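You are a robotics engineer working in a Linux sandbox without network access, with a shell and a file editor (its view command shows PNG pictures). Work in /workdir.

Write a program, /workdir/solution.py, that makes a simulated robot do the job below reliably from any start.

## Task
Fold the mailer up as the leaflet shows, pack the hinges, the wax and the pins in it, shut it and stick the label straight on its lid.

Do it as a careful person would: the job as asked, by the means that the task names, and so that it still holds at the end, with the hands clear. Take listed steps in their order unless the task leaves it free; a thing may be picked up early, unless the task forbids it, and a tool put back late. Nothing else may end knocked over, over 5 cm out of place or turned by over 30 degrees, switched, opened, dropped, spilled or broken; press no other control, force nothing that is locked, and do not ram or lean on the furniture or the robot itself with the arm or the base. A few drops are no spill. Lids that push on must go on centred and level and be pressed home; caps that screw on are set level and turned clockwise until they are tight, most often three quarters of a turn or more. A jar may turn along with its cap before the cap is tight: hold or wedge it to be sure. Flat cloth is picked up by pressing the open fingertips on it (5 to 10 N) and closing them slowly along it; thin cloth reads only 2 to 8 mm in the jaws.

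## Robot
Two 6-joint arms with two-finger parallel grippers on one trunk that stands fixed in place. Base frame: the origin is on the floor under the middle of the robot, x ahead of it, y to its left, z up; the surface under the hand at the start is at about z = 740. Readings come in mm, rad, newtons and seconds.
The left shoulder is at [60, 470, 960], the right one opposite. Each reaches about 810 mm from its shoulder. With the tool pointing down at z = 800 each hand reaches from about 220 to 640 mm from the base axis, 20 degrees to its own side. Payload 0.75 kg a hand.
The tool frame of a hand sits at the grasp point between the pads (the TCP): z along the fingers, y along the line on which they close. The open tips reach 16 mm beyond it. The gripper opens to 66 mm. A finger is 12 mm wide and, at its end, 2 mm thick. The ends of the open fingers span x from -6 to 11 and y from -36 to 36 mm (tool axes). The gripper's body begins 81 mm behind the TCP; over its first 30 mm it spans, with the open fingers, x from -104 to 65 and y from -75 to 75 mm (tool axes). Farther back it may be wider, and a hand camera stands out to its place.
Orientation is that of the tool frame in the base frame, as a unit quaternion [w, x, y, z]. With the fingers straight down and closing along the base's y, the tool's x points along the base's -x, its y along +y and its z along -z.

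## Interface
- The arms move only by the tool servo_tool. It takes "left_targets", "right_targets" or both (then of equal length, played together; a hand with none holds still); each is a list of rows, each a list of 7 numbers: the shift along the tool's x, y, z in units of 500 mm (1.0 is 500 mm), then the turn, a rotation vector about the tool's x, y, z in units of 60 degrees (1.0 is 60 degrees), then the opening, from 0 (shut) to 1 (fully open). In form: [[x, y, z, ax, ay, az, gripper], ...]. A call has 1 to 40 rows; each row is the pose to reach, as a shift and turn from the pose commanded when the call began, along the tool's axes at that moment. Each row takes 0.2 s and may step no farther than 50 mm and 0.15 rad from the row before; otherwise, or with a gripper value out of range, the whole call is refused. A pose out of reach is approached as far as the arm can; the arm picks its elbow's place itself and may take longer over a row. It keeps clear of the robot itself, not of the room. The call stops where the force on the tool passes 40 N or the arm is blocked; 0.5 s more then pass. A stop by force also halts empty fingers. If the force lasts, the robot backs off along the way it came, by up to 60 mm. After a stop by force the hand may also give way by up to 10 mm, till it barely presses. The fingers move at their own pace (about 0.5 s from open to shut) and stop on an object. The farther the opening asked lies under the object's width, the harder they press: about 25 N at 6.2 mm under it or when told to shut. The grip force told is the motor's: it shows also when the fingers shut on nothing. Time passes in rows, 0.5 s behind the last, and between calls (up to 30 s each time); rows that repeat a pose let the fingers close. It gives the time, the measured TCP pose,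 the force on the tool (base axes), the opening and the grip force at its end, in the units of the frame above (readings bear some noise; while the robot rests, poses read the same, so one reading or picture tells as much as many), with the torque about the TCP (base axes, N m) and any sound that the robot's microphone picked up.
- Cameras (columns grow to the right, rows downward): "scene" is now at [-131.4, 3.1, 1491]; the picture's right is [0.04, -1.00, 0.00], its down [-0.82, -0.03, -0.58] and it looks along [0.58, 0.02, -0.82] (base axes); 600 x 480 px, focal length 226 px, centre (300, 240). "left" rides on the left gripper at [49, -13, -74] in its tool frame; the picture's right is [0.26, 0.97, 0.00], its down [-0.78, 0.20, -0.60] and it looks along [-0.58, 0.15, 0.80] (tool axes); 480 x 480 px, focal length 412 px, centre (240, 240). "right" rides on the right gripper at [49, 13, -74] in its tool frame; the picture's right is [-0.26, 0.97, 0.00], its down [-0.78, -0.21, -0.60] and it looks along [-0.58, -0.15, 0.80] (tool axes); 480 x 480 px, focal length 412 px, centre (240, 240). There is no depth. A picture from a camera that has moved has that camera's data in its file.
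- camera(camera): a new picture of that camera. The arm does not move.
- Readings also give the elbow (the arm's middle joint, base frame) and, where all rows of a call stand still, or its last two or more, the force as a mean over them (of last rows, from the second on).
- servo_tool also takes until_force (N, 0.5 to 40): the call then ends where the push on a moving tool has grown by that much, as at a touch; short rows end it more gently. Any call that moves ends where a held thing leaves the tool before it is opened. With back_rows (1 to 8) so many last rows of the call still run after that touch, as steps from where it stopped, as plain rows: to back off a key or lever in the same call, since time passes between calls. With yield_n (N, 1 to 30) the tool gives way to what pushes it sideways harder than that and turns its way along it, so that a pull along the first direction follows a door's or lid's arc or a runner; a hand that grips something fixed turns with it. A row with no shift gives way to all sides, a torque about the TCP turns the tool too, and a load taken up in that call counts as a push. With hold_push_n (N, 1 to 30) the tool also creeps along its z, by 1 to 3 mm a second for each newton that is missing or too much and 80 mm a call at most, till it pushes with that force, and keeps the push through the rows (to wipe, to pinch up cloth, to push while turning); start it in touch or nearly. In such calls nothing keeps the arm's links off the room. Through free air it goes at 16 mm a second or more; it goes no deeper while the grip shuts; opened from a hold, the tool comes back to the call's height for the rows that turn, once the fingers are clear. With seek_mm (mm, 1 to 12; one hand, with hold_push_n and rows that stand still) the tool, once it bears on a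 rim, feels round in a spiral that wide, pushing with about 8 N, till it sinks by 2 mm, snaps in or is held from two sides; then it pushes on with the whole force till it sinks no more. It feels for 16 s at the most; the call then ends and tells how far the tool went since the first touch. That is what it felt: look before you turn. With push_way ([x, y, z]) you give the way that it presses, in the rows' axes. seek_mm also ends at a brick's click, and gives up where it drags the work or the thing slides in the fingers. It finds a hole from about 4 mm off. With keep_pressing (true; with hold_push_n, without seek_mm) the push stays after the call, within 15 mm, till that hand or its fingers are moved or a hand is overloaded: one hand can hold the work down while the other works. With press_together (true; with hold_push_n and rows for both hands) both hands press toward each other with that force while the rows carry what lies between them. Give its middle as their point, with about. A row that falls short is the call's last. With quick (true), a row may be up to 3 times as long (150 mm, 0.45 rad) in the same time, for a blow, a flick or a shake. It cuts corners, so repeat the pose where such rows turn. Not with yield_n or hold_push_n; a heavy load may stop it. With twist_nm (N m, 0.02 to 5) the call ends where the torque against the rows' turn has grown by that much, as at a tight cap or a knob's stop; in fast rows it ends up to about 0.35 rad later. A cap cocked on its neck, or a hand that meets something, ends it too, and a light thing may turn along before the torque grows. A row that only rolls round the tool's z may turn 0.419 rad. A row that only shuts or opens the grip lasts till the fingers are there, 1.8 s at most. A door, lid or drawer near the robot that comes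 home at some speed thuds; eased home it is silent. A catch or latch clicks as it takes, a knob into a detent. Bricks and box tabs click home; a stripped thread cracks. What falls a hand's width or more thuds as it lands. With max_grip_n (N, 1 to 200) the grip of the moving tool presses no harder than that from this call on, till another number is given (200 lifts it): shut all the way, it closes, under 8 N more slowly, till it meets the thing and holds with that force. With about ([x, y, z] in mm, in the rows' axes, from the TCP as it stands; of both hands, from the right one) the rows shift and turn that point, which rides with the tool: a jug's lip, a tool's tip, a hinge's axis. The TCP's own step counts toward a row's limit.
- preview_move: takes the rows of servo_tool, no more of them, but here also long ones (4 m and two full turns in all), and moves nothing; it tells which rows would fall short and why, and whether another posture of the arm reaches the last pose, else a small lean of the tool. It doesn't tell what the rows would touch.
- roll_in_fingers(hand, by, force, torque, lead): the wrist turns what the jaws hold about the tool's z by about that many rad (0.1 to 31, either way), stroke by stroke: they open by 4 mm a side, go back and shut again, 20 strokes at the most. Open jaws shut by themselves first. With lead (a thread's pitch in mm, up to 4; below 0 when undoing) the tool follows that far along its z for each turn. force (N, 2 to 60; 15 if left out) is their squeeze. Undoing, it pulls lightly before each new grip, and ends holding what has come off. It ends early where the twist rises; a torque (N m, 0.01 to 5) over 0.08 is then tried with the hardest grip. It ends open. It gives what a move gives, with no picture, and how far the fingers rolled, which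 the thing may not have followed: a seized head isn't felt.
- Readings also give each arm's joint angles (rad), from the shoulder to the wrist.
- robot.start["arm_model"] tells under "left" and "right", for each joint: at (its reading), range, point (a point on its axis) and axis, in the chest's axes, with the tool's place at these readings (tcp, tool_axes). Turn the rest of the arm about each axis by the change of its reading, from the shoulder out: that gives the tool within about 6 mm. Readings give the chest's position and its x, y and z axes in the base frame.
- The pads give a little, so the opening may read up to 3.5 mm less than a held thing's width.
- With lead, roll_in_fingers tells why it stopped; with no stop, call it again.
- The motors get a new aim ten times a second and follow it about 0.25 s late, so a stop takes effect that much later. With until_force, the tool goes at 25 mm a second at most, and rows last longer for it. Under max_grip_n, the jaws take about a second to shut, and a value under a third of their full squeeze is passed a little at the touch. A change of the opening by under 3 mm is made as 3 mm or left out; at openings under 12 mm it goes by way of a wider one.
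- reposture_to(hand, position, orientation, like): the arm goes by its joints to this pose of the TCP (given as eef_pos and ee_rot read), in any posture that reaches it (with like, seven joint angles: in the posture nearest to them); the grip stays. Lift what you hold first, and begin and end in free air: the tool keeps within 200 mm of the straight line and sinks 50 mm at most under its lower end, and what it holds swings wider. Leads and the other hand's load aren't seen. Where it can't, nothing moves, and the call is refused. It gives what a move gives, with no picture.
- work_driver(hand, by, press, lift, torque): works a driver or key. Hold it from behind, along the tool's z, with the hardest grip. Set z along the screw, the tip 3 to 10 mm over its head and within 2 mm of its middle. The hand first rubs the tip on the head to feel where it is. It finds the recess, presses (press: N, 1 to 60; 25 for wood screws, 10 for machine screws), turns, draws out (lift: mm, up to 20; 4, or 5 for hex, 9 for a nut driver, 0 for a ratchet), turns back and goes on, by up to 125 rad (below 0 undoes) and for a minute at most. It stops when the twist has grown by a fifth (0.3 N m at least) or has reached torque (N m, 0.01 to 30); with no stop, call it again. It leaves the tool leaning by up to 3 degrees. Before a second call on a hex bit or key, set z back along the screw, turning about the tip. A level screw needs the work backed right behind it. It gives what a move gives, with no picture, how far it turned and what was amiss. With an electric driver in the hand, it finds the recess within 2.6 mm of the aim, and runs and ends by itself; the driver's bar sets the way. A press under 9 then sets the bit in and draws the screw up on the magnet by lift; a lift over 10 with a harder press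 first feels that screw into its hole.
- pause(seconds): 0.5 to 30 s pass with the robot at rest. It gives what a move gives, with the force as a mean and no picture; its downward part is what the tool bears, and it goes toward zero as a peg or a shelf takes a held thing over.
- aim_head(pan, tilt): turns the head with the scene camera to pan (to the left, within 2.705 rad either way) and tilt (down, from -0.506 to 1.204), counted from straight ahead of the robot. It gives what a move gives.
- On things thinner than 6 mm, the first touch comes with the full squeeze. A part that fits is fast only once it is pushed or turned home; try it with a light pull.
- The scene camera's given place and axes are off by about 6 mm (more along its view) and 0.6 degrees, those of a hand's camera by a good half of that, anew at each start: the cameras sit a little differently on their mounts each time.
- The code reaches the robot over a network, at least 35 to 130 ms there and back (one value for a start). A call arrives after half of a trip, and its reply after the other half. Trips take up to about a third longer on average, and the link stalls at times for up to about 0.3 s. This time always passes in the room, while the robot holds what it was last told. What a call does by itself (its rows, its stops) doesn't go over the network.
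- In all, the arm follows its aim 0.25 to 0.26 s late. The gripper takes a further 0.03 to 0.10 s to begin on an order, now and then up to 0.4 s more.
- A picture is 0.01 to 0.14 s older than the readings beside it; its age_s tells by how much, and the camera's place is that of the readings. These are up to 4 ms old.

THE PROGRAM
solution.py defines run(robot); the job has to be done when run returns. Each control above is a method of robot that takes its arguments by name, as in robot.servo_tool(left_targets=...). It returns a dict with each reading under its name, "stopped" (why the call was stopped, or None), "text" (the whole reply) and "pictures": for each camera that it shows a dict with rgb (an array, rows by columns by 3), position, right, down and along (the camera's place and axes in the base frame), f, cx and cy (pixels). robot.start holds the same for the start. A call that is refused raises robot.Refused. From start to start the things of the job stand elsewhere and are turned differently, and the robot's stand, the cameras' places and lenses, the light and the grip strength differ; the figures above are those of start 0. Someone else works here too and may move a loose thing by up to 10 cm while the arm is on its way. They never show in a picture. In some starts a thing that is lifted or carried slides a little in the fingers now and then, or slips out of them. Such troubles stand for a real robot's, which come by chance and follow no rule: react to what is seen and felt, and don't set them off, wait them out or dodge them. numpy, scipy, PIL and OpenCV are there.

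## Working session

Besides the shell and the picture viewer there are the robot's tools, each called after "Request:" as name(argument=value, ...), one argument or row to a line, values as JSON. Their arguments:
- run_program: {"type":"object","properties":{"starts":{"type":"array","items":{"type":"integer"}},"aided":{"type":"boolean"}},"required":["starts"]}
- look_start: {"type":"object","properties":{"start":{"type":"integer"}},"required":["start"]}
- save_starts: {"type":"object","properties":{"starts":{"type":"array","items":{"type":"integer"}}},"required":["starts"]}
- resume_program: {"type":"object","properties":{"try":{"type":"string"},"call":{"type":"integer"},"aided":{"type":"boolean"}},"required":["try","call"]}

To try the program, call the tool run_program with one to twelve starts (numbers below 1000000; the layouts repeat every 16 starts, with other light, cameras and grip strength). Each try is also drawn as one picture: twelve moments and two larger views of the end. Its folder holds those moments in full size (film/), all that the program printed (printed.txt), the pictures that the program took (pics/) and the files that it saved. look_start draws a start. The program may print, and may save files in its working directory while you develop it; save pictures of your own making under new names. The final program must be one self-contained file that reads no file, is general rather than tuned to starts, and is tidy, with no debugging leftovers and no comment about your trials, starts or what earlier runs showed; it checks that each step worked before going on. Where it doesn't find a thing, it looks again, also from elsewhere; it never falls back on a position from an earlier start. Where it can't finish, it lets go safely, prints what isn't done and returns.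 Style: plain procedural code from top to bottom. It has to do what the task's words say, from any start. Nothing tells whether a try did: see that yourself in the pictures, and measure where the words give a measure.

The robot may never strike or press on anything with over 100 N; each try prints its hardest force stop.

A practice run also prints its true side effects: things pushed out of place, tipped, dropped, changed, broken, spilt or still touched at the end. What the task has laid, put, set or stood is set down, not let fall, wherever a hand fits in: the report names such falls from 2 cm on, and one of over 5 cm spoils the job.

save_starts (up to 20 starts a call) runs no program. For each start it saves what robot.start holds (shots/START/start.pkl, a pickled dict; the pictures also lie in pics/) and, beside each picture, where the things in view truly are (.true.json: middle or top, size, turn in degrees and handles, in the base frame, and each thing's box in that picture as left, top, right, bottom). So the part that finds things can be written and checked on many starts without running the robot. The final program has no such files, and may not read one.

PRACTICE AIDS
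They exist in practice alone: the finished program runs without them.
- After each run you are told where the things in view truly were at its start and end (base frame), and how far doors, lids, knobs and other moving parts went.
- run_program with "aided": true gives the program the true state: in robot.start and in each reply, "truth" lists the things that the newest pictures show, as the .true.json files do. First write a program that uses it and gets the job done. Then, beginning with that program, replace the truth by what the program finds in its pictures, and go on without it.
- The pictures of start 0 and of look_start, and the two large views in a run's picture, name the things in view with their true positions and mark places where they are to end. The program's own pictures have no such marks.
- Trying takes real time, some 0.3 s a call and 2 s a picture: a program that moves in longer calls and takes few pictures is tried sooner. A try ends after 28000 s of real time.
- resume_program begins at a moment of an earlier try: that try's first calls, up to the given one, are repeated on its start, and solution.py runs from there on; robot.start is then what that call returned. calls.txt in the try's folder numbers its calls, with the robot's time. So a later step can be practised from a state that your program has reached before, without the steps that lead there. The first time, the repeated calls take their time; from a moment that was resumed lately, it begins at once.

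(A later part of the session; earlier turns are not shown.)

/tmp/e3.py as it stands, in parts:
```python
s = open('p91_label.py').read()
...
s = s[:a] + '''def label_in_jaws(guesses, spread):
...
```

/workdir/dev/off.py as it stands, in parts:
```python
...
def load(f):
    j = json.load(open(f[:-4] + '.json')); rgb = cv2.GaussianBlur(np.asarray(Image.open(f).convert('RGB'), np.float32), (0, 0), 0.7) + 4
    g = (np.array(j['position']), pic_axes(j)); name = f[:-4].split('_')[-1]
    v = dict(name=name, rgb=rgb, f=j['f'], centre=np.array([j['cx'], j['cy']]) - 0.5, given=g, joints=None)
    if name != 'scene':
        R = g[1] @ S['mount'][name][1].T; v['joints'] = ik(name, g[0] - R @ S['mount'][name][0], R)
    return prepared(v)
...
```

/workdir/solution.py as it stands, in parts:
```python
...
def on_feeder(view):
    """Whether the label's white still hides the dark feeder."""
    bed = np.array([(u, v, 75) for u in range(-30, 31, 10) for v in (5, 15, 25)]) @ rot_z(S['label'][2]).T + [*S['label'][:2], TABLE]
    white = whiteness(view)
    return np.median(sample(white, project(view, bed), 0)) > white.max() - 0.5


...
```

```bash
cd /workdir && sed -n '/^def pinch_ways/,/^def fold_ear/p' solution.py | head -330
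```

```text
def pinch_ways(panel):
    """One fingertip on the card inside the crease, the other beyond the flap's edge; then the hand tips over."""
    azimuth, ways = AZIMUTH.get(panel, AZIMUTH.get(panel[-1])), []
    for along in {'front': (-70, -30, 30, 70), 'tuck': (-45, 0, 45)}.get(panel, (-5,)):
        foot = by_crease(panel, along)(PANELS[panel][3] - 61.5 - (panel == 'front'), 1.5)
        for roll in ROLLS:
            poses = [lean(azimuth, elevation, roll) for elevation in (87, 107, 125)]
            if poses[0][1, 0] > -0.5:
                ways.append([at(foot, R, pad(poses[0], -rot_z(np.radians(azimuth))[:, 0]), push=-20 * UP) for R in poses])
    return ways


def scoop(point, edge, depth):
    """The fingertip comes down beside a lifted edge and slips under it."""
    return [(point(out, up), point(-force, 0) - point(0, 0)) for out, up, force in ((edge + 14, 10, 0), (edge + 4, 3, 0), (edge - depth, 3, 0.7))]


def by_lower_finger(place, push, R, width):
    return at(place, R, pad(R, -UP, width), width / 66, push)


def behind(point, lengths, angles, force):
    """The place at the back of the last of a chain of panels, and a push square to that panel."""
    place = sum(polar(length, angle) for length, angle in zip(lengths, angles)) + polar(0, angles[-1], -3.5)
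    return point(*place), point(*polar(0, angles[-1], force)) - point(0, 0)


def front_ways(s):
    """The push also goes sideways, toward the holding hand, so that the mailer does not turn about it."""
    point, (edge, height) = by_crease('front', 32 * s), polar(55, S['box']['front'])
    path = scoop(point, edge, np.clip(0.8 * height - 2, 7, 14))
    for r, angle, force in ((39, 32, 2), (38, 50, 3), (40, 70, 4), (43, 95, 4), (43, 120, 5), (44, 135, 5), (45, 146, 6), (45, 153, 6)):
        place, push = behind(point, [r], [angle], force)
        path.append((place, push - [0.45 * s * push[1], 0, 0]))
    return [[by_lower_finger(place, push, lean(swing * s - 90, 47, -90 * s), 0) for place, push in path] for swing in (25, 40, 12)]


def back_ways():
    """One stroke raises wall and lid by the tuck flap; a second one goes in under the lid and folds the wall itself."""
    point, (edge, height) = by_crease('back', 0), sum(map(polar, (55, 104.5, 48.5), np.cumsum([S['box'][k] for k in ('back', 'lid', 'tuck')])))
    first = scoop(point, edge, np.clip(0.8 * height - 2, 7, 22))
    first += [behind(point, (55, 104.5, reach), angles, 1) for reach, *angles in ((35, 5, 9, 34), (32, 13, 22, 51), (29, 29, 43, 76), (28, 49, 65, 98), (28, 69, 88, 122), (28, 88, 108, 142))]
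    off_flap, under_lid = ([(point(*place), np.zeros(3)) for place in places] for places in (((40, 188), (160, 175), (220, 110)), ((212, 50), (125, 26), (60, 26))))
    second = under_lid + [behind(point, [r], [a], force) for r, a, force in ((40, 60, 2), (44, 90, 5), (46, 110, 5), (46, 128, 6), (47, 143, 8), (47, 153, 10))]
    return [[by_lower_finger(*stage, lean(azimuth, elevation, roll), width) for path, elevation, width in ((first + off_flap, 45, 44), (second, 38, 0)) for stage in path]
            for roll in ROLLS for azimuth in (90, 70, 110)]


def hold_ways(spots, width=0.0, height=1.5):
    """Fingertips on the card at (u, v), with the hand at an azimuth and elevation, in one of some rolls."""
    ways = []
    for u, v, azimuth, elevation, rolls in spots:
        for roll in rolls:
            R = lean(azimuth, elevation, roll)
            lowest = np.array([8.0 if R[2, 0] < -0.05 else -4.0 if R[2, 0] > 0.05 else 2.0, -2 * np.sign(np.round(R[2, 1], 1)), 16.0])
            ways.append([at([u, v, height], R, lowest, width / 66)])
    return ways


def middle_job():
    """The blank lies where the right hand gets well over it."""
    return [hold_ways([(0, 50, azimuth, 66, (0,)) for azimuth in range(0, 360, 30)], 0, 40), 'right']


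def back_job():
    low, high = (hold_ways([(0, -38, azimuth, elevation, ROLLS) for azimuth in (-90, -75, -105)]) for elevation in (52, 72))
    return [back_ways(), [a + b for a, b in zip(low, high)]]


def front_job():
    return tuple([front_ways(s), hold_ways([(-25 * s, 22, 90 + swing * s, elevation, [-90 * s]) for swing, elevation in ((90, 65), (90, 70), (82, 68))])] for s in (1, -1))


def ear_ways(ear):
    """The shut fingertips come in from the side behind an ear, and sweep it round over the floor."""
    sign, fore, now = 1 if ear[-1] == '+' else -1, 1 if ear.startswith('back') else -1, S['box'][ear]
    path = [(85, now - 12, 0), (39, now - 28, 0)] + [(37 - angle / 50, angle, 1.7) for angle in np.linspace(now + 5, 152, 7)]
    ways = []
    for roll in (90 * sign, 180, -90 * sign)[:3 if fore > 0 else 2]:
        ways.append([])
        for radius, angle, force in path:
            (out, inward), push = polar(radius, angle, -5), polar(0, angle, force)
            swing = np.interp(angle, (0, 152), (-10, 18))
            ways[-1].append(at([sign * (95 + out), fore * (54 - inward), 20], lean(90 - sign * (90 + fore * swing), 43, roll), grip=0, push=[sign * push[0], -fore * push[1], 0]))
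    return ways


def side_holds(end):
    sign = 1 if end == '+' else -1
    return hold_ways([(-sign * 40, v, 90 + sign * (90 + swing), 77, (0, -90 * sign)) for v, swing in ((-10, 0), (-5, 25))])


def ear_job(ear):
    return [ear_ways(ear), side_holds(ear[-1])]


def square_ways():
    """The open fingertips on the top edges of the two ears of one end."""
    return [[at([95 * sign, 0, 50], lean(azimuth, elevation, roll), grip=1)] for sign in (-1, 1) for azimuth, elevation in ((0, 90), (0, 76), (180, 76)) for roll in (0, 180)]


def unrolled():
    return [end for end in '-+' if S['box']['outer' + end] < 78 or S['box']['top' + end] + S['box']['inner' + end] < 155]


def given_way():
    return [end for end in '-+' if S['box']['outer' + end] < 20 and S['box']['top' + end] + S['box']['inner' + end] > 48]


def roll_ways(end):
    """The shut fingertips nudge both ears in, lift the side, set its outer wall upright and roll the rest over, till the finger's sloping face lies across the ridge."""
    point, (outer, top, inner) = by_crease('outer' + end, 24), (S['box'][panel + end] for panel in ('outer', 'top', 'inner'))

    def on_inner(*stages):
        """Angles of outer wall, top and inner wall; the fingertip's reach up the inner wall and its push; the hand's elevation."""
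        return [(*behind(point, (55, 7, reach), np.cumsum(angles), force), elevation, 0) for *angles, reach, force, elevation in stages]

    ahead = [(point(out, 26) - [0, back, 0], point(-force, 0) - point(0, 0), 48, 0) for back in (44, 4) for out, force in ((26, 0), (-5, 0.7), (26, 0))]
    ahead += [(*place, 48, 0) for place in [(point(124, 60), np.zeros(3))] + scoop(point, 62 + polar(52, top + inner)[0], 8)]
    ridge = (point(-20, 58), point(-4, -13) - point(0, 0), 30, 0)
    path = on_inner((5, top + 5, inner + 10, 42, 1, 48), (14, top + 12, inner + 19, 38, 1, 48), (32, top + 12, inner + 20, 29, 1, 46))
    path += [(*behind(point, [r], [angle], force), elevation, 0) for r, angle, force, elevation in ((66, 20, 0, 44), (54, 28, 1, 42), (49, 45, 1.5, 39), (46, 68, 2, 35), (46, 88, 2, 33))]
    path += on_inner((90, 6, 22, 9, 2.5, 33), (90, 22, 30, 13, 3, 33), (90, 36, 40, 15, 4, 32), (90, 44, 50, 15, 5, 30)) + [ridge]
    if outer > 14:
        path = path[3 + np.searchsorted((24, 36, 56, 78), outer):]
        if top + inner > 55:
            # A side that was rolled and has sprung back is set upright by the lower finger, till the upper one can take the ridge.
            path = [(*behind(point, [42], [angle], 3), 32, 42) for angle in np.linspace(min(max(outer, 18), 80), 90, 6)]
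            path += [(point(3, 26), point(-4, -1) - point(0, 0), 30, 42), (point(2, 15), ridge[1], 30, 42)]
        ahead = [(path[0][0] + point(50, 0) - point(0, 0), np.zeros(3), *path[0][2:])] * 8
    return [[by_lower_finger(place, push, lean(AZIMUTH[end], elevation, roll), width) for place, push, elevation, width in ahead + path + [ridge]] for roll in ROLLS]


def squeeze_ways(end):
    """The helping hand first holds the floor. Then its lower finger pushes the inner wall down, and the upper one hooks over the ridge.
    Once the other side holds the back wall, the hand's motor may be on the lid's side."""
    sign, point, ways = 1 if end == '+' else -1, by_crease('outer' + end, -24), []
    # The lower fingertip's place, the opening, the push outward and upward, and the hand's elevation.
    stages = [((-75, 78), 0, (0, 0), 54), ((-85, 72), 66, (0, 0), 54), ((-48, 70), 66, (0, 0), 54), ((-46, 40), 66, (0, -0.5), 54), ((-37, 27), 66, (1.5, -1.5), 54),
              ((-28, 22), 42, (1, -3), 54), ((-26, 21), 37, (1, -3), 76), ((-8.5, 19), 18, (0, -5), 76), ((-8.5, 21), 24, (0, -4), 54)]
    for roll, v in [(-90 * sign, -14), (90 * sign, -26)][:1 + (len(unrolled()) == 1)]:
        path = [by_lower_finger(point(*place), point(*push) - point(0, 0), lean(90 + sign * 90, elevation, roll), width) for place, width, push, elevation in stages]
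        ways.append(hold_ways([(-sign * 32, v, 90 + sign * 90, 74, [roll])])[0] + path)
    return ways


def roll_job(end):
    return [roll_ways(end), squeeze_ways(end)]


def on_card(panel, u, v, w=0.0, **angles):
    """A point of a panel in the mailer's frame, and the panel's axes, with some panels at other angles than now."""
    M, p = placed(panel, dict(at_origin(S['box']), **angles))
    return p + M @ [u, v, w] - UP * (TABLE + 1.5), M


def wing_ways(end):
    """The jaws take a wing by its upper corner and turn it about its crease. Then they go round wing and lid and squeeze the fold shut.
    They leave along the crease, since a finger that went back over the wing's edge could drag it open again."""
    sign, wing, box, ways = 1 if end == '+' else -1, 'wing' + end, S['box'], []
    # The front fingertip out from the crease, up the blank and off the lid; the opening.
    squeeze = [(40, 234, 33, 56), (36, 178, 33, 56), (16, 178, 32, 48), (0, 178, 31, 37), (-12, 178, 28, 32), (-20, 178, 23, 25), (-25, 178, 16, 16)]
    release = [(-21, 178, 26, 29), (-12, 178, 38, 44), (-6, 180, 46, 54), (-2, 228, 44, 56)]
    for first_pitch in (0, 25):
        for finger in (1, -1):
            ways.append([])
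            for t in np.linspace(0, 1, 7):
                p, M = on_card(wing, sign * 120, 178, lid=box['lid'] + t * (-38 - box['lid']), **{wing: box[wing] + t * (120 - box[wing])})
                pitch = np.radians(first_pitch + t * (24 - first_pitch))
                z = -M @ [sign * np.sin(pitch), np.cos(pitch), 0]
                ways[-1].append(at(p, frame(z, np.cross(finger * M[:, 2], z)), grip=0))
            for out, v, w, width in squeeze + release:
                p, M = on_card('lid', sign * (87 + out), v, w, lid=(box['lid'] - 38) / 2)
                R = frame(-M[:, 1], np.cross(finger * M[:, 2], -M[:, 1]))
                ways[-1].append(at(p, R, pad(R, M[:, 2], width), width / 66))
    return ways


def wing_job(end):
    return [wing_ways(end), hold_ways([(0, 10, -90, 60, [0]), (0, 8, -75, 64, [0]), (0, 8, -105, 64, [0])], 66)]


def tuck_job():
    """The jaws take the tuck flap by its edge and turn it about its crease; then they carry the lid forward."""
    box, ways = S['box'], []
    stages = np.vstack([np.linspace((box['lid'], box['tuck']), (-38, 108), 7), np.linspace((-25, 95), (22, 52), 5)])
    for u, pitch in ((0, 0), (-25, -30), (25, 30)):
        for finger in (1, -1):
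            ways.append([])
            for lid, tuck in stages:
                p, M = on_card('tuck', u, 242, lid=lid, tuck=tuck)
                z = -M @ [np.sin(np.radians(pitch)), np.cos(np.radians(pitch)), 0]
                ways[-1].append(at(p, frame(z, np.cross(finger * M[:, 2], z)), grip=0, push=-2 * UP))
    return [ways]


def cradle_ways():
    """One open finger stands behind the back wall; the hand rocks about it, so that the other finger brings the lid down."""
    heel, ways = np.array([0.0, 56.5, 43.0]), []
    for finger in (1, -1):
        for tilt in (0, -20, 20, -35, 35):
            ways.append([])
            for lid in (53, 60, 66, 72, 81, 90):
                line = on_card('lid', 0, 109, -2, lid=lid)[0] + np.arange(40, 70, 0.5)[:, None] * on_card('lid', 0, 0, lid=lid)[1][:, 1] - heel
                across = unit(line[np.abs(np.linalg.norm(line, axis=1) - 66).argmin()])
                z = turn(across, tilt) @ np.cross([1, 0, 0], across)
                R = frame(z, np.cross(finger * across, z))
                ways[-1].append(at(heel, R, np.array([2 - 5 * np.sign(np.round(R[2, 0], 1)), -33.0 * finger, 16]), 1))
    return ways


def shut_job(lid=4, tuck=58):
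    """The shut fingertips bear the lid down by its tuck flap. Once the other hand has the lid, they push the flap under it and behind the front wall."""
    lid = min(lid, 50)
    # Angles of lid and flap, the fingertips' place on the flap and off it, and the hand's elevation.
    stages = [(lid, tuck, 228, -24, 66 - lid / 3)] + [(a, tuck + (a - lid) / 8, 228, -3, 66 - a / 3) for a in np.linspace(lid, 50, 4)]
    stages += [(53, tuck, 244, -9, 44), (53, max(tuck, 85), 244, -2.5, 38)] + [(a, b, v, -2.5, 36) for a, b, v in ((53, 106, 244), (53, 128, 244), (60, 124, 243), (66, 118, 240), (70, 112, 238))]
    return [[[at(on_card('tuck', 0, v, w, lid=a, tuck=b)[0], lean(azimuth, elevation, roll), grip=0) for a, b, v, w, elevation in stages]
             for azimuth in (-90, -65, -115, -45, -135) for roll in (0, 90, -90, 180)], cradle_ways()]


def lid_press_ways():
    path = [(on_card('lid', 0, 198, w, lid=lid)[0], -force * UP) for lid, w, force in ((66, -25, 0), (70, -2, 1), (80, -2, 4), (90, -2, 8))]
    return [[at(p, lean(azimuth, elevation, roll), grip=0, push=push) for p, push in path] for azimuth in (-90, -45, -135) for elevation in (75, 55) for roll in (0, 90, -90)]


def flap_grips(panel, u, v, pitches, **angles):
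    """The jaws round the free edge of a standing panel."""
    grips = []
    for pitch in pitches:
        for finger in (1, -1):
            p, M = on_card(panel, u, v, **angles)
            z = -M @ [np.sin(np.radians(pitch)), np.sign(v) * np.cos(np.radians(pitch)), 0]
            grips.append(at(p, frame(z, np.cross(finger * M[:, 2], z)), grip=0))
    return grips


def raise_job(end):
    """The jaws take a bent inner wall by its edge, and raise the outer wall till the two are in line."""
    sign, panels = 1 if end == '+' else -1, [panel + end for panel in ('outer', 'top', 'inner')]
    stages = np.linspace([S['box'][panel] for panel in panels], (70, 0, 0), 6)
    grips = [flap_grips(panels[2], sign * 204, 1, sign * np.array([90, 70, 110]), **dict(zip(panels, angles))) for angles in stages]
    return [list(zip(*grips)), side_holds(end)]


def pin_points(h, pin, places):
    """For the mailer at each place: the shut fingertips on a point of its card, with the hand leaning toward its shoulder."""
    tips = np.c_[places[:, :2], np.full(len(places), TABLE + 3)] + rot_z(places[:, 2]) @ [*pin, 0]
    x, y, _ = (tips - shoulder(h)).T
    R, tip = rot_z(np.arctan2(y, x)) @ rot_y(-np.interp(np.hypot(x, y), (450, 650), (0.1, 0.5))) @ DOWN, np.array([8.0, 0, 16])
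    return tips - R @ tip, R, 0, np.zeros(3), tip


def slide_holds(places):
    """The holds by which the mailer can be moved as it now is: their kind, each hand's way points at the places, and the strain there."""
    box, holds = S['box'], []
    if box['front'] < 30:
        spots = [(122, -28)] + [(118, 78), (108, 172)] * (box['back'] < 20) + [(118, -78)] * (box['front'] < 6 and box['back'] < 20)
        pins = [(u * sign, v) for sign in (-1, 1) for u, v in spots]
        points = {(h, pin): pin_points(h, pin, places) for h in HANDS for pin in pins}
        strains = {key: strain(key[0], p[:, None], R[:, None]) for key, (p, R, *_) in points.items()}
        for a in [('left', pin) for pin in pins]:
            for b in [('right', pin) for pin in pins if np.hypot(*np.subtract(pin, a[1])) > 195]:
                crossed = (110 - (points[a][0] - points[b][0])[:, 1]) / 100 + 0.9
                holds.append(('pins', {'left': points[a], 'right': points[b]}, np.max([strains[a], strains[b], crossed], 0)))
    standing, empty = box['back'] >= 20 and box['lid'] <= 80, not any(map(in_mailer, S['items'].values()))
    presses = sum(hold_ways([(0, 0, -90, 85, [0] if standing else (0, 90, 180, -90))], 66, 55 if box['lid'] > 80 else 1.5), []) * (not standing or (empty and box['lid'] < -10))
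    grips = [grip for u in (-32, 32) for grip in flap_grips('front', u, -90, (0, -25, 25), front=86)] * (box['front'] > 60 and box['lid'] < -10)
    grips += flap_grips('tuck', 0, 240, (0, -30, 30)) * (standing and empty and box['back'] + box['lid'] + box['tuck'] > 35)
    for kind, (p, R, *rest) in [('fingers', press) for press in presses] + [('jaws', grip) for grip in grips]:
        M = rot_z(places[:, 2])
        points = (np.c_[places[:, :2], np.full(len(places), TABLE + 1.5)] + M @ p, M @ R, *rest)
        holds += [(kind, {h: points}, strain(h, points[0][:, None], points[1][:, None])) for h in S['trained'] if not has_label(h)]
    return holds


def viewpoints(h, targets, distances, lowest):
    """Reachable poses of a hand, clear of everything, from which its camera looks at one of the targets; with their joint angles."""
    draw, (offset, axes) = S['dice'].uniform, S['mount'][h]
    R = np.array([lean(draw(-180, 180), draw(48, 90), draw(-180, 180)) for _ in range(2500)])
    along = R @ axes[:, 2]
    p = np.array(targets)[S['dice'].integers(len(targets), size=len(R))] - along * draw(*distances, (len(R), 1)) - R @ offset
    body = p[:, None] + np.vstack([BODY, TIP]) @ R.swapaxes(1, 2)
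    clear = cKDTree(card_points()).query(body)[0].min(1) > 70
    good = clear & (along[:, 2] < -np.sin(np.radians(lowest))) & (strain(h, p[:, None], R[:, None]) < 0.75) & (body[..., 2].min(1) > TABLE + 95) & (p[:, 1] * SIDE[h] > -170)
    return p[good], R[good], ik(h, p[good], R[good])


def look_from(h, p, R):
    travel(h, at(p, R, np.zeros(3), 1))
    return look(h)


def look_down(h, target, distance):
    """A picture of a point from as nearly straight above as the hand can get."""
    offset, axes = S['mount'][h]
    ways = [(frame(lean(azimuth, elevation, 0)[:, 2], rot_z(np.radians(spin))[:, 0]) @ axes.T, (90 - elevation) / 40)
            for spin in range(0, 360, 20) for azimuth, elevation in [(0, 90)] + [(a, e) for e in (78, 66, 54) for a in range(0, 360, 45)]]
    R = np.array([R for R, _ in ways])
    p = target - distance * R @ axes[:, 2] - R @ offset
    near = cKDTree(rims(S['box'])[0]).query(p[:, None] + np.vstack([BODY, TIP + [0, 35, 0], TIP - [0, 35, 0]]) @ R.swapaxes(1, 2))[0].min(1) < 40
    strains = strain(h, p[:, None], R[:, None]) + 9 * near
    k = np.argmin(np.where(strains < 0.95, np.maximum(strains, 0.5) + [price for _, price in ways] + 0.05 * np.abs(ik(h, p, R) - S['aim'][h]).max(1), 99 + strains))
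    return look_from(h, p[k], R[k]) if strains[k] < 0.95 else look(h)


def find_in_scene(turns, within):
    """With both hands out of the way, finds the mailer roughly in the scene camera's picture and maps what stands round it."""
    for h in HANDS:
        park(h)
    view, box = look('scene'), S['box']
    _, box['x'], box['y'], box['yaw'] = spot_mailer(view, box['yaw'] + np.radians(np.arange(-turns, turns + 1, 4)), within)
    new_place()
    add_fit(fit_view(view, box, (4, 3, 2)), 30, 0.3)
    map_things(view)
    return view


def add_fit(fit, count, share):
    """Corrects the mailer's place by a fitted view, if enough of the outline was found in it."""
    if fit is None or fit['good'] < count or fit['share'] < share:
        return False
    S['places'][-1]['fits'].append(fit)
    adjust(False)
    return True


def blank_views(h):
    return viewpoints(h, [spot('floor', u, v) for u in (-60, 0, 60) for v in (-20, 50, 120)], (230, 300), 48)
```

```bash
cd /workdir && sed -n '/^def pinch_up/,/^def /p;/^def lift_flaps/,/^def /p;/^def fold_front/,/^def /p;/^def press_on/,/^def /p;/^def move(/,/^def /p;/^def play(/,/^def /p;/^def trace(/,/^def /p;/^def touch/,/^def /p;/^def settle/,/^def /p;/^def choose/,/^def /p;/^def lift_off/,/^def /p' solution.py; cat runs/132_start162/printed.txt | head -20
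```

```text
def trace(h, points, step, after=None):
    """Rows of joint angles, opening and extra deflection along straight lines through the way points."""
    q, grip, push = after[:3] if after else (S['aim'][h], S['grip'][h], S['push'][h])
    p, R = true_fk(h, q)
    rows = []
    for p1, R1, grip1, push1, tool_point in points:
        spin = logm(R.T @ R1)
        a, b = p + R @ tool_point, p1 + R1 @ tool_point
        n = int(np.ceil(max(1, np.linalg.norm(b - a) / step, np.linalg.norm(spin) / min(0.11, step / 120), np.linalg.norm(push1 - push) / 4)))
        grip = grip if grip1 is None else grip1
        for t in np.arange(1, n + 1) / n:
            Rt, force = R @ expm(spin * t), push + (push1 - push) * t
            q = true_ik(h, a + (b - a) * t - Rt @ tool_point, Rt, q)
            rows.append((q, grip, force, jacobian(h, q, tool_point)[:3].T @ force / 1000 / STIFFNESS))
        p, R, push = p1, R1, push1
    return rows


def bearable(h, q, way, deflection):
def play(rows, **options):
    """Sends each hand its rows, spread over the same time. Tells whether all were played; a stop by force is a bump."""
    steps = {h: lead(h, rows[h]) for h in rows}
    count = max(map(len, steps.values()))
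    for first in range(0, count, 40):
        targets = {}
        for h in steps:
            (p0, R0), part = S['sent'][h], [steps[h][k * len(steps[h]) // count] for k in range(first, min(first + 40, count))]
            targets[h + '_targets'] = [[*map(float, R0.T @ (p - p0) / 500), *map(float, logm(R0.T @ R) / np.radians(60)), grip] for p, R, grip in part]
            S['sent'][h] = part[-1][:2]
        if not call('servo_tool', **targets, **options):
            stop = S['reply']['stopped'] or ''
            if 'limit' in stop or 'blocked' in stop:
                raise Bumped(stop)
            return False
    return True


def together(points, step=9):
def move(h, *points, step=25, **options):
    return play({h: trace(h, points, step)}, **options)


def settle(h, tolerance=0.8, tries=3):
def settle(h, tolerance=0.8, tries=3):
    """In free air: steers the joints on to their aim."""
    goal = S['aim'][h]
    for _ in range(tries):
        q = joints(h)
        if np.linalg.norm(fk(h, goal)[0] - fk(h, q)[0]) < tolerance:
            break
        short = np.sign(goal - q) == np.sign(S['way'][h])
        S['trim'][h] = S['trim'][h] + np.clip(goal - q, -0.02, 0.02) * short
        S['aim'][h] = q
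        play({h: [(goal, S['grip'][h], np.zeros(3), np.zeros(6))]})
    S['trim'][h] = np.zeros(6)


def jaws(h, width, force=200):
def choose(job):
    """The working hand and the easiest way for each hand, with the mailer where it is."""
    job = min(job, key=lambda variant: job_strain(variant, here())[0]) if isinstance(job, tuple) else job
    table = best_ways(job, here())
    h = min(table, key=lambda hand: max(part.min() for part in table[hand]))
    return [h] + [ways[part.argmin()] for ways, part in zip(job, table[h])]


GRID = np.stack(np.meshgrid(np.arange(245, 530, 15.0), np.arange(-105, 316, 15.0), np.radians(np.arange(-180, 180, 7.5)), indexing='ij'), -1)


def gap(a, b):
def press_on(h, point, force=12):
    travel(h, shifted(point, 60 * UP), shifted(point, 10 * UP))
    settle(h)
    move(h, point, with_push(point, -force * UP), step=5)
    # The joints' friction adds to the force that is read, and too high a reading would stop the other hand's work.
    share = max(1 - (S['reply'][h + '_force'][2] - force - 5) / force, 0.5)
    if share < 0.9:
        S['push'][h], S['bent'][h] = share * S['push'][h], share * S['bent'][h]
        move(h, with_push(point, S['push'][h]))


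def lift_off(h, height=90, aside=np.zeros(3)):
def lift_off(h, height=90, aside=np.zeros(3)):
    """Takes the push off where the hand has got to, and lifts it."""
    p, R = true_fk(h, joints(h))
    move(h, *[at(p + shift, R, np.zeros(3)) for shift in [4 * UP] + [8 * UP + aside] * int(aside.any()) + [height * UP + aside]], step=20)


def plan_slide(path, failures):
def pinch_up(flaps):
    """Pinches a flat flap's edge against the card, and tips the hand so that the edge lifts and stays a little raised."""
    flap = flaps[bring([[pinch_ways(flap)] for flap in flaps], {'tuck': [back_job()], 'front': [front_job()]}.get(flaps[0], [ear_job('back ear' + end) for end in '-+']))]
    h, way = choose([pinch_ways(flap)])
    (p, R0, _, _, tip), _, (_, R1, _, _, _) = room(way)
    out, spin, span = crease(flap)[1], logm(R0.T @ R1) / 38, max(PANELS[flap][3] + 7.5, 58)
    foot = p + R0 @ tip + (0, 2, -2, 3.5, -3.5)[S['pinched'].count(flap) % 5] * out
    S['pinched'].append(flap)

    def tipped(point, degrees, width, grip, force):
        """The inner fingertip at a point; with a negative width, the outer one."""
        return at(point, R0 @ expm(spin * degrees), tip * [1, width / 66, 1], grip / 66, -force * UP)

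    def feel(point, degrees, width):
        move(h, *[tipped(point + lift * UP, degrees, width, 66, force) for lift, force in ((4, 0), (0, 0), (0, 6))], step=6)
        height = where(h, tip * [1, width / 66, 1])[2]
        move(h, tipped(point + 4 * UP, degrees, width, 66, 0))
        return height

    park(other(h))
    travel(h, tipped(foot + 72 * out + 5 * UP, -7, -66, 66, 0))
    settle(h)
    table, foot[2] = feel(foot + 72 * out - 3 * UP, -7, -66), feel(foot, 8, 66)
    level = np.clip(2.4 - np.degrees((foot[2] - table) / 66), -3, 3)
    move(h, tipped(foot + 5 * UP, level, 66, 66, 0), step=6)
    settle(h)
    move(h, tipped(foot, level, 66, 66, 0), tipped(foot, level, 66, 66, 6), step=4)
    jaws(h, span, 25)
    foot[:2], S['aim'][h] = where(h, tip * [1, span / 66, 1])[:2], joints(h)
    move(h, *[tipped(foot, level, span, span, force) for force in (6, 20)])
    S['trim'][h] = (S['aim'][h] - joints(h)) * [0, 0, 0, 1, 0, 0]
    w = jaws(h, span - 8, 10) + 1.5
    move(h, *[tipped(foot, level + a, w, w - 8, 20) for a in (1, 2, 3, 4, 6, 9, 13, 17)], tipped(foot, 23, w - 1, w - 8, 20), tipped(foot, 38, w - 2, w - 8, 16))
    held = S['reply'][h + '_gripper_force'] > 2.5
    wait(6 if held else 0.5)
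    move(h, tipped(foot, 24, w - 1, w - 8, 14), *[tipped(foot, 24, min(w + 7, 66), min(w + 7, 66), force) for force in (12, 6)])
    S['trim'][h] = np.zeros(6)
    lift_off(h, height=60)
    expect({flap: 18.0 if held else 1.0})


def lift_flaps(*flaps):
def lift_flaps(*flaps):
    work('a flap would not lift off the table', lambda: lying(*flaps), pinch_up, 2 + 2 * len(flaps), needed=False)


def follow(ways, most):
def fold_front(_):
    lift_flaps('front')
    bring([front_job()], limit=0.7)
    h, points, _ = take_up(front_job())
    expect({'front': 88.0}, {'front': 55.0})
    stroke(h, points[1:], 10)
    wait(8)
    draw_back(h, points[7], points[6], shifted(points[6], 25 * crease('front')[1]))


def fold_ear(ears):
Next step: fold back (back)
Next step: pinch up (tuck)
Next step: fold front (front)
Next step: pinch up (front)
Next step: pinch up (front)
Backing out: stopped in row 12 (left hand): the force on the tool passed its limit at 40 N (the readings are from after the stop); the commanded pose is now the measured one
Next step: pinch up (inner-, inner+)
Next step: pinch up (inner-)
Next step: fold ear (back ear-, front ear-, back ear+, front ear+)
Next step: fold ear (front ear-, back ear+, front ear+)
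Next step: fold ear (front ear-, front ear+)
Next step: fold ear (front ear-)
Next step: roll side (-, +)
Next step: square up (back)
Next step: roll side (+)
Next step: fold wing (wing-, wing+)
Next step: fold wing (wing-)
Next step: fold tuck (tuck)
Next step: tuck in (lid)
Done: the mailer is folded, packed, shut and labelled.
```

```bash
cd /workdir && mkdir -p dev/bak133 && cp dev/p*.py dev/bak133/ && cp solution.py dev/bak133/solution_final.py && python - <<'E'
exec(open('/workdir/dev/peelchk.py').read().split("tiles = []")[0])
for f in ('1342_right', '1352_right', '1359_scene'):
    print(f, on_feeder(load('runs/132_start167/pics/%s.png' % f)))
E
timeout 500 python dev/sim.py 1 2>&1 | tail -8
```

```text
[ 413.87158203 -300.23855591    5.00384576] 740.0
1342_right True
1352_right False
1359_scene False
Next step: fold ear (front ear-, front ear+)
Next step: fold ear (front ear-)
Next step: roll side (-, +)
Next step: square up (front, back)
Next step: roll side (+)
Next step: fold wing (wing-, wing+)
Next step: fold wing (wing-)
1 52s 14 (317,170,-66) p>(380,-30,23) v530 pinL4 bacL6 j~(380,90,165) j>(380,90,-165) pinL4 froL7 j>(320,0,-90) pinR8 j~(350,15,-83) j>(410,45,-75) pinL7 earL8 j~(395,15,15) j>(395,15,75) earL2 earL8 j~(380,-45,-143) j>(380,-60,-105) earL4 squR0 rolL9 j>(380,-105,83) rolL6 j>(365,-15,-135) winR5 j>(350,45,-53) winL5 pack tucL5 tucR8 preL0 f>(380,75,-53) lab7 preL3
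```

Request:
run_program(
  starts=[168,169,170,171,172,173,174,175,176,177,178,183],
)

```text
start 168: the program ran to its end; ended at 3887 s after 1417 calls; force stops 0; side effects: none; picture: runs/133_start168/film.png
truly, at the start (base frame, mm): mailer middle [457.0, 205.0, 741.0], turned -54.0 degrees; hinges middle [466.0, 449.0, 753.0], turned -93.0 degrees; mailer inside top [460.0, 207.0, 743.0], turned -54.0 degrees; wax middle [438.0, 547.0, 750.0], turned -149.0 degrees; pins middle [391.0, 452.0, 752.0], turned 157.0 degrees; label middle [513.0, -208.0, 815.0], turned -53.0 degrees; mailer front wall middle [391.0, 157.0, 741.0], turned to 0.0 degrees (shut 90.0, open 0.0); mailer right front ear middle [461.0, 62.0, 741.0], turned to -0.0 degrees (shut 90.0, open 0.0); mailer left front ear middle [323.0, 254.0, 741.0], turned to -0.0 degrees (shut 90.0, open 0.0); mailer right outer wall middle [530.0, 102.0, 741.0], turned to -0.0 degrees (shut 90.0, open 0.0); mailer right wall top middle [548.0, 77.0, 741.0], turned to 0.0 degrees (shut 90.0, open 0.0); mailer right inner wall middle [566.0, 52.0, 741.0], turned to 0.0 degrees (shut 90.0, open 0.0); mailer left inner wall middle [348.0, 357.0, 741.0], turned to 0.0 degrees (shut 90.0, open 0.0); mailer left wall top middle [366.0, 332.0, 741.0], turned to 0.0 degrees (shut 90.0, open 0.0); mailer left outer wall middle [384.0, 307.0, 741.0], turned to -0.0 degrees (shut 90.0, open 0.0); mailer left back ear middle [453.0, 348.0, 741.0], turned to 0.0 degrees (shut 90.0, open 0.0)
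truly, at the end (base frame, mm): label middle [440.0, 122.0, 796.0], turned -66.0 degrees; mailer left wall top middle [393.0, 226.0, 797.0], turned to 80.2 degrees (shut 90.0, open 0.0); mailer left outer wall middle [392.0, 229.0, 769.0], turned to 89.6 degrees (shut 90.0, open 0.0); mailer left inner wall middle [395.0, 222.0, 771.0], turned to 99.0 degrees (shut 90.0, open 0.0)
truly, parts that move: mailer front wall turns from 90 (shut) to 0 (open) degrees: 0 at the start, -2.7 to 141.2 on the way, 89.4 at the end; mailer right front ear turns from 90 (shut) to 0 (open) degrees: -0 at the start, -13.4 to 144.8 on the way, 89.5 at the end; mailer left front ear turns from 90 (shut) to 0 (open) degrees: -0 at the start, -13.4 to 148.9 on the way, 89.5 at the end; mailer right outer wall turns from 90 (shut) to 0 (open) degrees: -0 at the start, -0.1 to 90.5 on the way, 89.5 at the end; mailer right wall top turns from 90 (shut) to 0 (open) degrees: 0 at the start, -0.4 to 98.1 on the way, 84.8 at the end; mailer right inner wall turns from 90 (shut) to 0 (open) degrees: 0 at the start, 0 to 109.1 on the way, 94.4 at the end; mailer left inner wall turns from 90 (shut) to 0 (open) degrees: 0 at the start, 0 to 102.8 on the way, 99 at the end; mailer left wall top turns from 90 (shut) to 0 (open) degrees: 0 at the start, -0.5 to 83.7 on the way, 80.2 at the end
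Next step: fold back (back)
Next step: pinch up (tuck)
Next step: fold front (front)
Next step: pinch up (front)
Next step: pinch up (inner-, inner+)
Next step: pinch up (inner-)
Next step: fold ear (back ear-, front ear-, back ear+, front ear+)
Next step: fold ear (front ear-, back ear+, front ear+)
Next step: fold ear (back ear+, front ear+)
Next step: fold ear (front ear+)
Next step: roll side (-, +)
Next step: square up (front, back)
Next step: roll side (+)
Next step: fold wing (wing-, wing+)
Next step: fold wing (wing-)
Next step: fold tuck (tuck)
Next step: tuck in (lid)
Done: the mailer is folded, packed, shut and labelled.

start 169: the program ran to its end; ended at 4169 s after 1544 calls; force stops 0; side effects: none; picture: runs/133_start169/film.png
truly, at the start (base frame, mm): mailer middle [417.0, 105.0, 741.0], turned 42.0 degrees; hinges middle [267.0, 508.0, 753.0], turned 62.0 degrees; mailer inside top [415.0, 108.0, 743.0], turned 42.0 degrees; wax middle [584.0, 463.0, 750.0], turned -83.0 degrees; pins middle [488.0, 398.0, 752.0], turned 18.0 degrees; label middle [400.0, -210.0, 815.0], turned -74.0 degrees; mailer left wall top middle [302.0, -1.0, 741.0], turned to 0.0 degrees (shut 90.0, open 0.0); mailer left outer wall middle [324.0, 20.0, 741.0], turned to -0.0 degrees (shut 90.0, open 0.0); mailer left inner wall middle [279.0, -21.0, 741.0], turned to 0.0 degrees (shut 90.0, open 0.0); mailer left back ear middle [276.0, 84.0, 741.0], turned to 0.0 degrees (shut 90.0, open 0.0); mailer left front ear middle [384.0, -34.0, 741.0], turned to -0.0 degrees (shut 90.0, open 0.0); mailer left lid wing middle [229.0, 153.0, 741.0], turned to 0.0 degrees (shut 90.0, open 0.0); mailer back wall middle [362.0, 166.0, 741.0], turned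 to -0.0 degrees (shut 90.0, open 0.0); mailer front wall middle [472.0, 45.0, 741.0], turned to 0.0 degrees (shut 90.0, open 0.0); mailer lid middle [309.0, 224.0, 741.0], turned to -0.0 degrees (shut 90.0, open 0.0); mailer right lid wing middle [387.0, 297.0, 741.0], turned to 0.0 degrees (shut 90.0, open 0.0)
truly, at the end (base frame, mm): label middle [389.0, 117.0, 796.0], turned 44.0 degrees; cubby divider middle [380.0, -709.0, 778.0], turned 0.0 degrees; cubby divider middle [380.0, -751.0, 778.0], turned 0.0 degrees; divider block middle [380.0, -730.0, 751.0], turned -90.0 degrees
truly, parts that move: mailer left wall top turns from 90 (shut) to 0 (open) degrees: 0 at the start, -6.9 to 93.2 on the way, 84 at the end; mailer left outer wall turns from 90 (shut) to 0 (open) degrees: -0 at the start, -0.1 to 91.2 on the way, 89.5 at the end; mailer left inner wall turns from 90 (shut) to 0 (open) degrees: 0 at the start, 0 to 110.9 on the way, 95.2 at the end; mailer left back ear turns from 90 (shut) to 0 (open) degrees: 0 at the start, -48.5 to 149.3 on the way, 89.5 at the end; mailer left front ear turns from 90 (shut) to 0 (open) degrees: -0 at the start, -16.4 to 148 on the way, 89.5 at the end; mailer left lid wing turns from 90 (shut) to 0 (open) degrees: 0 at the start, -0.5 to 156.5 on the way, 88.9 at the end; mailer back wall turns from 90 (shut) to 0 (open) degrees: -0 at the start, -0 to 151.9 on the way, 91.2 at the end; mailer front wall turns from 90 (shut) to 0 (open) degrees: 0 at the start, 0 to 142.2 on the way, 89.2 at the end
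Next step: fold back (back)
Next step: pinch up (tuck)
Next step: fold front (front)
Next step: pinch up (front)
Next step: pinch up (front)
Next step: fold front (front)
Next step: pinch up (inner-, inner+)
Next step: pinch up (inner-)
Next step: fold ear (back ear-, front ear-, back ear+, front ear+)
Next step: fold ear (front ear-, back ear+, front ear+)
Next step: fold ear (back ear+, front ear+)
Next step: fold ear (front ear+)
Next step: roll side (-, +)
Next step: square up (back)
Next step: roll side (+)
Next step: fold wing (wing-, wing+)
Next step: fold wing (wing+)
Next step: fold tuck (tuck)
Next step: tuck in (lid)
Next step: tuck in (lid)
Next step: tuck in (lid)
Next step: tuck in (lid)
Done: the mailer is folded, packed, shut and labelled.

start 170: the program ran to its end; ended at 3615 s after 1361 calls; force stops 1, the hardest at 40 N; side effects: none; picture: runs/133_start170/film.png
truly, at the start (base frame, mm): mailer middle [470.0, 170.0, 741.0], turned 58.0 degrees; hinges middle [634.0, 501.0, 753.0], turned -91.0 degrees; mailer inside top [466.0, 172.0, 743.0], turned 58.0 degrees; wax middle [370.0, 531.0, 750.0], turned 25.0 degrees; pins middle [450.0, 401.0, 752.0], turned 86.0 degrees; label middle [419.0, -238.0, 815.0], turned -55.0 degrees; mailer left inner wall middle [371.0, 10.0, 741.0], turned to 0.0 degrees (shut 90.0, open 0.0); mailer left wall top middle [387.0, 36.0, 741.0], turned to 0.0 degrees (shut 90.0, open 0.0); mailer left back ear middle [339.0, 111.0, 741.0], turned to 0.0 degrees (shut 90.0, open 0.0); mailer left outer wall middle [403.0, 62.0, 741.0], turned to -0.0 degrees (shut 90.0, open 0.0); mailer left lid wing middle [276.0, 164.0, 741.0], turned to 0.0 degrees (shut 90.0, open 0.0);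 mailer left front ear middle [476.0, 27.0, 741.0], turned to -0.0 degrees (shut 90.0, open 0.0); mailer right lid wing middle [388.0, 346.0, 741.0], turned to 0.0 degrees (shut 90.0, open 0.0); mailer back wall middle [400.0, 213.0, 741.0], turned to -0.0 degrees (shut 90.0, open 0.0); mailer lid middle [333.0, 255.0, 741.0], turned to -0.0 degrees (shut 90.0, open 0.0); mailer tuck flap middle [268.0, 295.0, 741.0], turned to -0.0 degrees (shut 90.0, open 0.0)
truly, at the end (base frame, mm): label middle [398.0, 61.0, 796.0], turned 64.0 degrees
truly, parts that move: mailer left inner wall turns from 90 (shut) to 0 (open) degrees: 0 at the start, 0 to 107.4 on the way, 97.6 at the end; mailer left wall top turns from 90 (shut) to 0 (open) degrees: 0 at the start, -1.5 to 83.1 on the way, 81.5 at the end; mailer left back ear turns from 90 (shut) to 0 (open) degrees: 0 at the start, -27.3 to 148.3 on the way, 89.5 at the end; mailer left outer wall turns from 90 (shut) to 0 (open) degrees: -0 at the start, -0.1 to 92.5 on the way, 89.6 at the end; mailer left lid wing turns from 90 (shut) to 0 (open) degrees: 0 at the start, -1 to 161.9 on the way, 94.4 at the end; mailer left front ear turns from 90 (shut) to 0 (open) degrees: -0 at the start, -9.8 to 146.4 on the way, 89.5 at the end; mailer right lid wing turns from 90 (shut) to 0 (open) degrees: 0 at the start, 0 to 164 on the way, 94.3 at the end; mailer back wall turns from 90 (shut) to 0 (open) degrees: -0 at the start, -0 to 146.1 on the way, 91.3 at the end
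Next step: fold back (back)
Next step: pinch up (tuck)
Next step: fold front (front)
Next step: pinch up (front)
Next step: pinch up (front)
Backing out: stopped in row 12 (left hand): the force on the tool passed its limit at 40 N (the readings are from after the stop); the commanded pose is now the measured one
Next step: pinch up (inner-, inner+)
Next step: pinch up (inner-)
Next step: fold ear (back ear-, front ear-, back ear+, front ear+)
Next step: fold ear (front ear-, back ear+, front ear+)
Next step: fold ear (back ear+, front ear+)
Next step: fold ear (front ear+)
Next step: roll side (-, +)
Next step: square up (front, back)
Next step: roll side (+)
Next step: fold wing (wing-, wing+)
Next step: fold wing (wing-)
Next step: fold tuck (tuck)
Next step: tuck in (lid)
Done: the mailer is folded, packed, shut and labelled.

start 171: the program ran to its end; ended at 4360 s after 1676 calls; force stops 0; side effects: parcel label is still touched; picture: runs/133_start171/film.png
truly, at the start (base frame, mm): mailer middle [383.0, 215.0, 741.0], turned -45.0 degrees; hinges middle [301.0, 428.0, 753.0], turned 180.0 degrees; mailer inside top [386.0, 218.0, 743.0], turned -45.0 degrees; wax middle [381.0, 538.0, 750.0], turned -65.0 degrees; pins middle [626.0, 502.0, 752.0], turned -120.0 degrees; label middle [287.0, -235.0, 815.0], turned -72.0 degrees; mailer right front ear middle [410.0, 75.0, 741.0], turned to -0.0 degrees (shut 90.0, open 0.0); mailer front wall middle [325.0, 158.0, 741.0], turned to 0.0 degrees (shut 90.0, open 0.0); label feeder middle [332.0, -220.0, 777.0], turned -72.0 degrees; mailer right outer wall middle [472.0, 126.0, 741.0], turned to -0.0 degrees (shut 90.0, open 0.0); mailer left back ear middle [356.0, 356.0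, 741.0], turned to 0.0 degrees (shut 90.0, open 0.0); mailer left lid wing middle [422.0, 405.0, 741.0], turned to 0.0 degrees (shut 90.0, open 0.0); mailer left inner wall middle [251.0, 348.0, 741.0], turned to 0.0 degrees (shut 90.0, open 0.0); mailer right wall top middle [493.0, 104.0, 741.0], turned to 0.0 degrees (shut 90.0, open 0.0); mailer left wall top middle [272.0, 326.0, 741.0], turned to 0.0 degrees (shut 90.0, open 0.0); mailer left front ear middle [242.0, 242.0, 741.0], turned to -0.0 degrees (shut 90.0, open 0.0)
truly, at the end (base frame, mm): label middle [254.0, -479.0, 1020.0], turned 13.0 degrees; cubby divider middle [380.0, -709.0, 778.0], turned 0.0 degrees; label feeder middle [334.0, -221.0, 777.0], turned -71.0 degrees; cubby divider middle [380.0, -751.0, 778.0], turned 0.0 degrees; divider block middle [380.0, -730.0, 751.0], turned -90.0 degrees; mailer left wall top middle [256.0, 138.0, 796.0], turned to 93.5 degrees (shut 90.0, open 0.0)
truly, parts that move: mailer right front ear turns from 90 (shut) to 0 (open) degrees: -0 at the start, -17.8 to 148.3 on the way, 89.5 at the end; mailer front wall turns from 90 (shut) to 0 (open) degrees: 0 at the start, 0 to 142.6 on the way, 89.4 at the end; mailer right outer wall turns from 90 (shut) to 0 (open) degrees: -0 at the start, -0.1 to 90.5 on the way, 89.5 at the end; mailer left back ear turns from 90 (shut) to 0 (open) degrees: 0 at the start, -36.8 to 146.1 on the way, 89.5 at the end; mailer left lid wing turns from 90 (shut) to 0 (open) degrees: 0 at the start, 0 to 157.6 on the way, 92.4 at the end; mailer left inner wall turns from 90 (shut) to 0 (open) degrees: 0 at the start, -0.1 to 121.1 on the way, 85.7 at the end; mailer right wall top turns from 90 (shut) to 0 (open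) degrees: 0 at the start, -0.4 to 98.5 on the way, 87.1 at the end; mailer left wall top turns from 90 (shut) to 0 (open) degrees: 0 at the start, -8.4 to 95.5 on the way, 93.5 at the end
Next step: fold back (back)
Next step: pinch up (tuck)
Next step: fold front (front)
Next step: pinch up (front)
Next step: pinch up (front)
Next step: pinch up (front)
Next step: fold front (front)
Next step: pinch up (inner-, inner+)
Next step: pinch up (inner-)
Next step: fold ear (back ear-, front ear-, back ear+, front ear+)
Next step: fold ear (front ear-, back ear+, front ear+)
Next step: fold ear (back ear+, front ear+)
Next step: fold ear (front ear+)
Next step: roll side (-, +)
Next step: square up (back)
Next step: roll side (+)
Next step: fold wing (wing-, wing+)
Next step: fold wing (wing-)
Next step: fold tuck (tuck)
Next step: tuck in (lid)
Backing out: the hand does not get down to the lid
Backing out: the hand does not get down to the lid
Backing out: the hand does not get down to the lid
Backing out: the hand does not get down to the lid
Not done, from this step on: the label could not be laid on the lid

start 172: the program ran to its end; ended at 3559 s after 1311 calls; force stops 0; side effects: none; picture: runs/133_start172/film.png
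truly, at the start (base frame, mm): mailer middle [303.0, 180.0, 741.0], turned -70.0 degrees; hinges middle [406.0, 556.0, 753.0], turned -86.0 degrees; mailer inside top [307.0, 181.0, 743.0], turned -70.0 degrees; wax middle [459.0, 424.0, 750.0], turned -47.0 degrees; pins middle [563.0, 310.0, 752.0], turned -68.0 degrees; label middle [464.0, -220.0, 815.0], turned -118.0 degrees; mailer right front ear middle [268.0, 41.0, 741.0], turned to -0.0 degrees (shut 90.0, open 0.0); mailer right outer wall middle [346.0, 61.0, 741.0], turned to -0.0 degrees (shut 90.0, open 0.0); mailer right wall top middle [356.0, 32.0, 741.0], turned to 0.0 degrees (shut 90.0, open 0.0); mailer right inner wall middle [366.0, 4.0, 741.0], turned to 0.0 degrees (shut 90.0, open 0.0); mailer front wall middle [227.0, 152.0, 741.0], turned to 0.0 degrees (shut 90.0, open 0.0); mailer right back ear middle [418.0, 95.0, 741.0], turned to 0.0 degrees (shut 90.0, open 0.0); mailer back wall middle [380.0, 207.0, 741.0], turned to -0.0 degrees (shut 90.0, open 0.0); mailer left back ear middle [338.0, 318.0, 741.0], turned to 0.0 degrees (shut 90.0, open 0.0); mailer left wall top middle [250.0, 327.0, 741.0], turned to 0.0 degrees (shut 90.0, open 0.0); mailer left outer wall middle [260.0, 298.0, 741.0], turned to -0.0 degrees (shut 90.0, open 0.0)
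truly, at the end (base frame, mm): label middle [424.0, 43.0, 796.0], turned -67.0 degrees; cubby divider middle [380.0, -759.0, 778.0], turned 0.0 degrees
truly, parts that move: mailer right front ear turns from 90 (shut) to 0 (open) degrees: -0 at the start, -23.5 to 148.9 on the way, 89.5 at the end; mailer right outer wall turns from 90 (shut) to 0 (open) degrees: -0 at the start, -0.1 to 90.5 on the way, 89.5 at the end; mailer right wall top turns from 90 (shut) to 0 (open) degrees: 0 at the start, -0.7 to 98.9 on the way, 88.7 at the end; mailer right inner wall turns from 90 (shut) to 0 (open) degrees: 0 at the start, -0.1 to 110.6 on the way, 90.5 at the end; mailer front wall turns from 90 (shut) to 0 (open) degrees: 0 at the start, 0 to 144.7 on the way, 89.4 at the end; mailer right back ear turns from 90 (shut) to 0 (open) degrees: 0 at the start, -40.1 to 147.3 on the way, 89.5 at the end; mailer back wall turns from 90 (shut) to 0 (open) degrees: -0 at the start, -0 to 149.7 on the way, 91 at the end; mailer left back ear turns from 90 (shut) to 0 (open) degrees: 0 at the start, -40.1 to 150.4 on the way, 89.5 at the end
Next step: fold back (back)
Next step: pinch up (tuck)
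Next step: fold front (front)
Next step: pinch up (front)
Next step: pinch up (front)
Next step: pinch up (inner-, inner+)
Next step: pinch up (inner+)
Next step: fold ear (back ear-, front ear-, back ear+, front ear+)
Next step: fold ear (front ear-, back ear+, front ear+)
Next step: fold ear (back ear+, front ear+)
Next step: fold ear (front ear+)
Next step: roll side (-, +)
Next step: square up (front, back)
Next step: roll side (+)
Next step: fold wing (wing-, wing+)
Next step: fold wing (wing-)
Next step: fold tuck (tuck)
Next step: tuck in (lid)
Done: the mailer is folded, packed, shut and labelled.

start 173: the program ran to its end; ended at 4314 s after 1631 calls; force stops 3, the hardest at 40 N; side effects: none; picture: runs/133_start173/film.png
truly, at the start (base frame, mm): mailer middle [341.0, 107.0, 741.0], turned -65.0 degrees; hinges middle [354.0, 450.0, 753.0], turned 46.0 degrees; mailer inside top [345.0, 109.0, 743.0], turned -65.0 degrees; wax middle [355.0, 365.0, 750.0], turned 8.0 degrees; pins middle [570.0, 394.0, 752.0], turned -27.0 degrees; label middle [341.0, -252.0, 815.0], turned -78.0 degrees; mailer right front ear middle [318.0, -34.0, 741.0], turned to -0.0 degrees (shut 90.0, open 0.0); mailer front wall middle [267.0, 73.0, 741.0], turned to 0.0 degrees (shut 90.0, open 0.0); mailer right outer wall middle [394.0, -7.0, 741.0], turned to -0.0 degrees (shut 90.0, open 0.0); mailer right wall top middle [407.0, -35.0, 741.0], turned to 0.0 degrees (shut 90.0, open 0.0); mailer right inner wall middle [419.0, -63.0, 741.0], turned to 0.0 degrees (shut 90.0, open 0.0); mailer right back ear middle [463.0, 33.0, 741.0], turned to 0.0 degrees (shut 90.0, open 0.0); mailer left front ear middle [219.0, 181.0, 741.0],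 turned to -0.0 degrees (shut 90.0, open 0.0); mailer back wall middle [415.0, 141.0, 741.0], turned to -0.0 degrees (shut 90.0, open 0.0); mailer left outer wall middle [288.0, 222.0, 741.0], turned to -0.0 degrees (shut 90.0, open 0.0); mailer left inner wall middle [263.0, 277.0, 741.0], turned to 0.0 degrees (shut 90.0, open 0.0)
truly, at the end (base frame, mm): label middle [372.0, 31.0, 796.0], turned -29.0 degrees; label feeder middle [390.0, -243.0, 777.0], turned -76.0 degrees; cubby divider middle [380.0, -759.0, 778.0], turned 0.0 degrees
truly, parts that move: mailer right front ear turns from 90 (shut) to 0 (open) degrees: -0 at the start, -23.1 to 147.5 on the way, 89.5 at the end; mailer front wall turns from 90 (shut) to 0 (open) degrees: 0 at the start, -0.1 to 144.6 on the way, 89.4 at the end; mailer right outer wall turns from 90 (shut) to 0 (open) degrees: -0 at the start, -0.1 to 90.6 on the way, 89.5 at the end; mailer right wall top turns from 90 (shut) to 0 (open) degrees: 0 at the start, -0.7 to 98.2 on the way, 88 at the end; mailer right inner wall turns from 90 (shut) to 0 (open) degrees: 0 at the start, -0.1 to 106.6 on the way, 91.3 at the end; mailer right back ear turns from 90 (shut) to 0 (open) degrees: 0 at the start, -36.2 to 92.1 on the way, 89.5 at the end; mailer left front ear turns from 90 (shut) to 0 (open) degrees: -0 at the start, -23.1 to 144.6 on the way, 89.5 at the end; mailer back wall turns from 90 (shut) to 0 (open) degrees: -0 at the start, -0 to 148.7 on the way, 91 at the end
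Next step: fold back (back)
Next step: pinch up (tuck)
Next step: fold front (front)
Next step: pinch up (front)
Next step: pinch up (front)
Backing out: stopped in row 12 (left hand): the force on the tool passed its limit at 40 N (the readings are from after the stop); the commanded pose is now the measured one
Next step: fold front (front)
Next step: pinch up (inner-, inner+)
Next step: pinch up (inner-)
Next step: fold ear (back ear-, front ear-, back ear+, front ear+)
Next step: fold ear (front ear-, back ear+, front ear+)
Next step: fold ear (back ear+, front ear+)
Next step: fold ear (front ear+)
Next step: roll side (-, +)
Next step: square up (front, back)
Next step: roll side (-, +)
Next step: roll side (+)
Next step: fold wing (wing-, wing+)
Next step: fold wing (wing-)
Next step: fold tuck (tuck)
Next step: tuck in (lid)
Done: the mailer is folded, packed, shut and labelled.

start 174: the program ran to its end; ended at 3780 s after 1414 calls; force stops 0; side effects: none; picture: runs/133_start174/film.png
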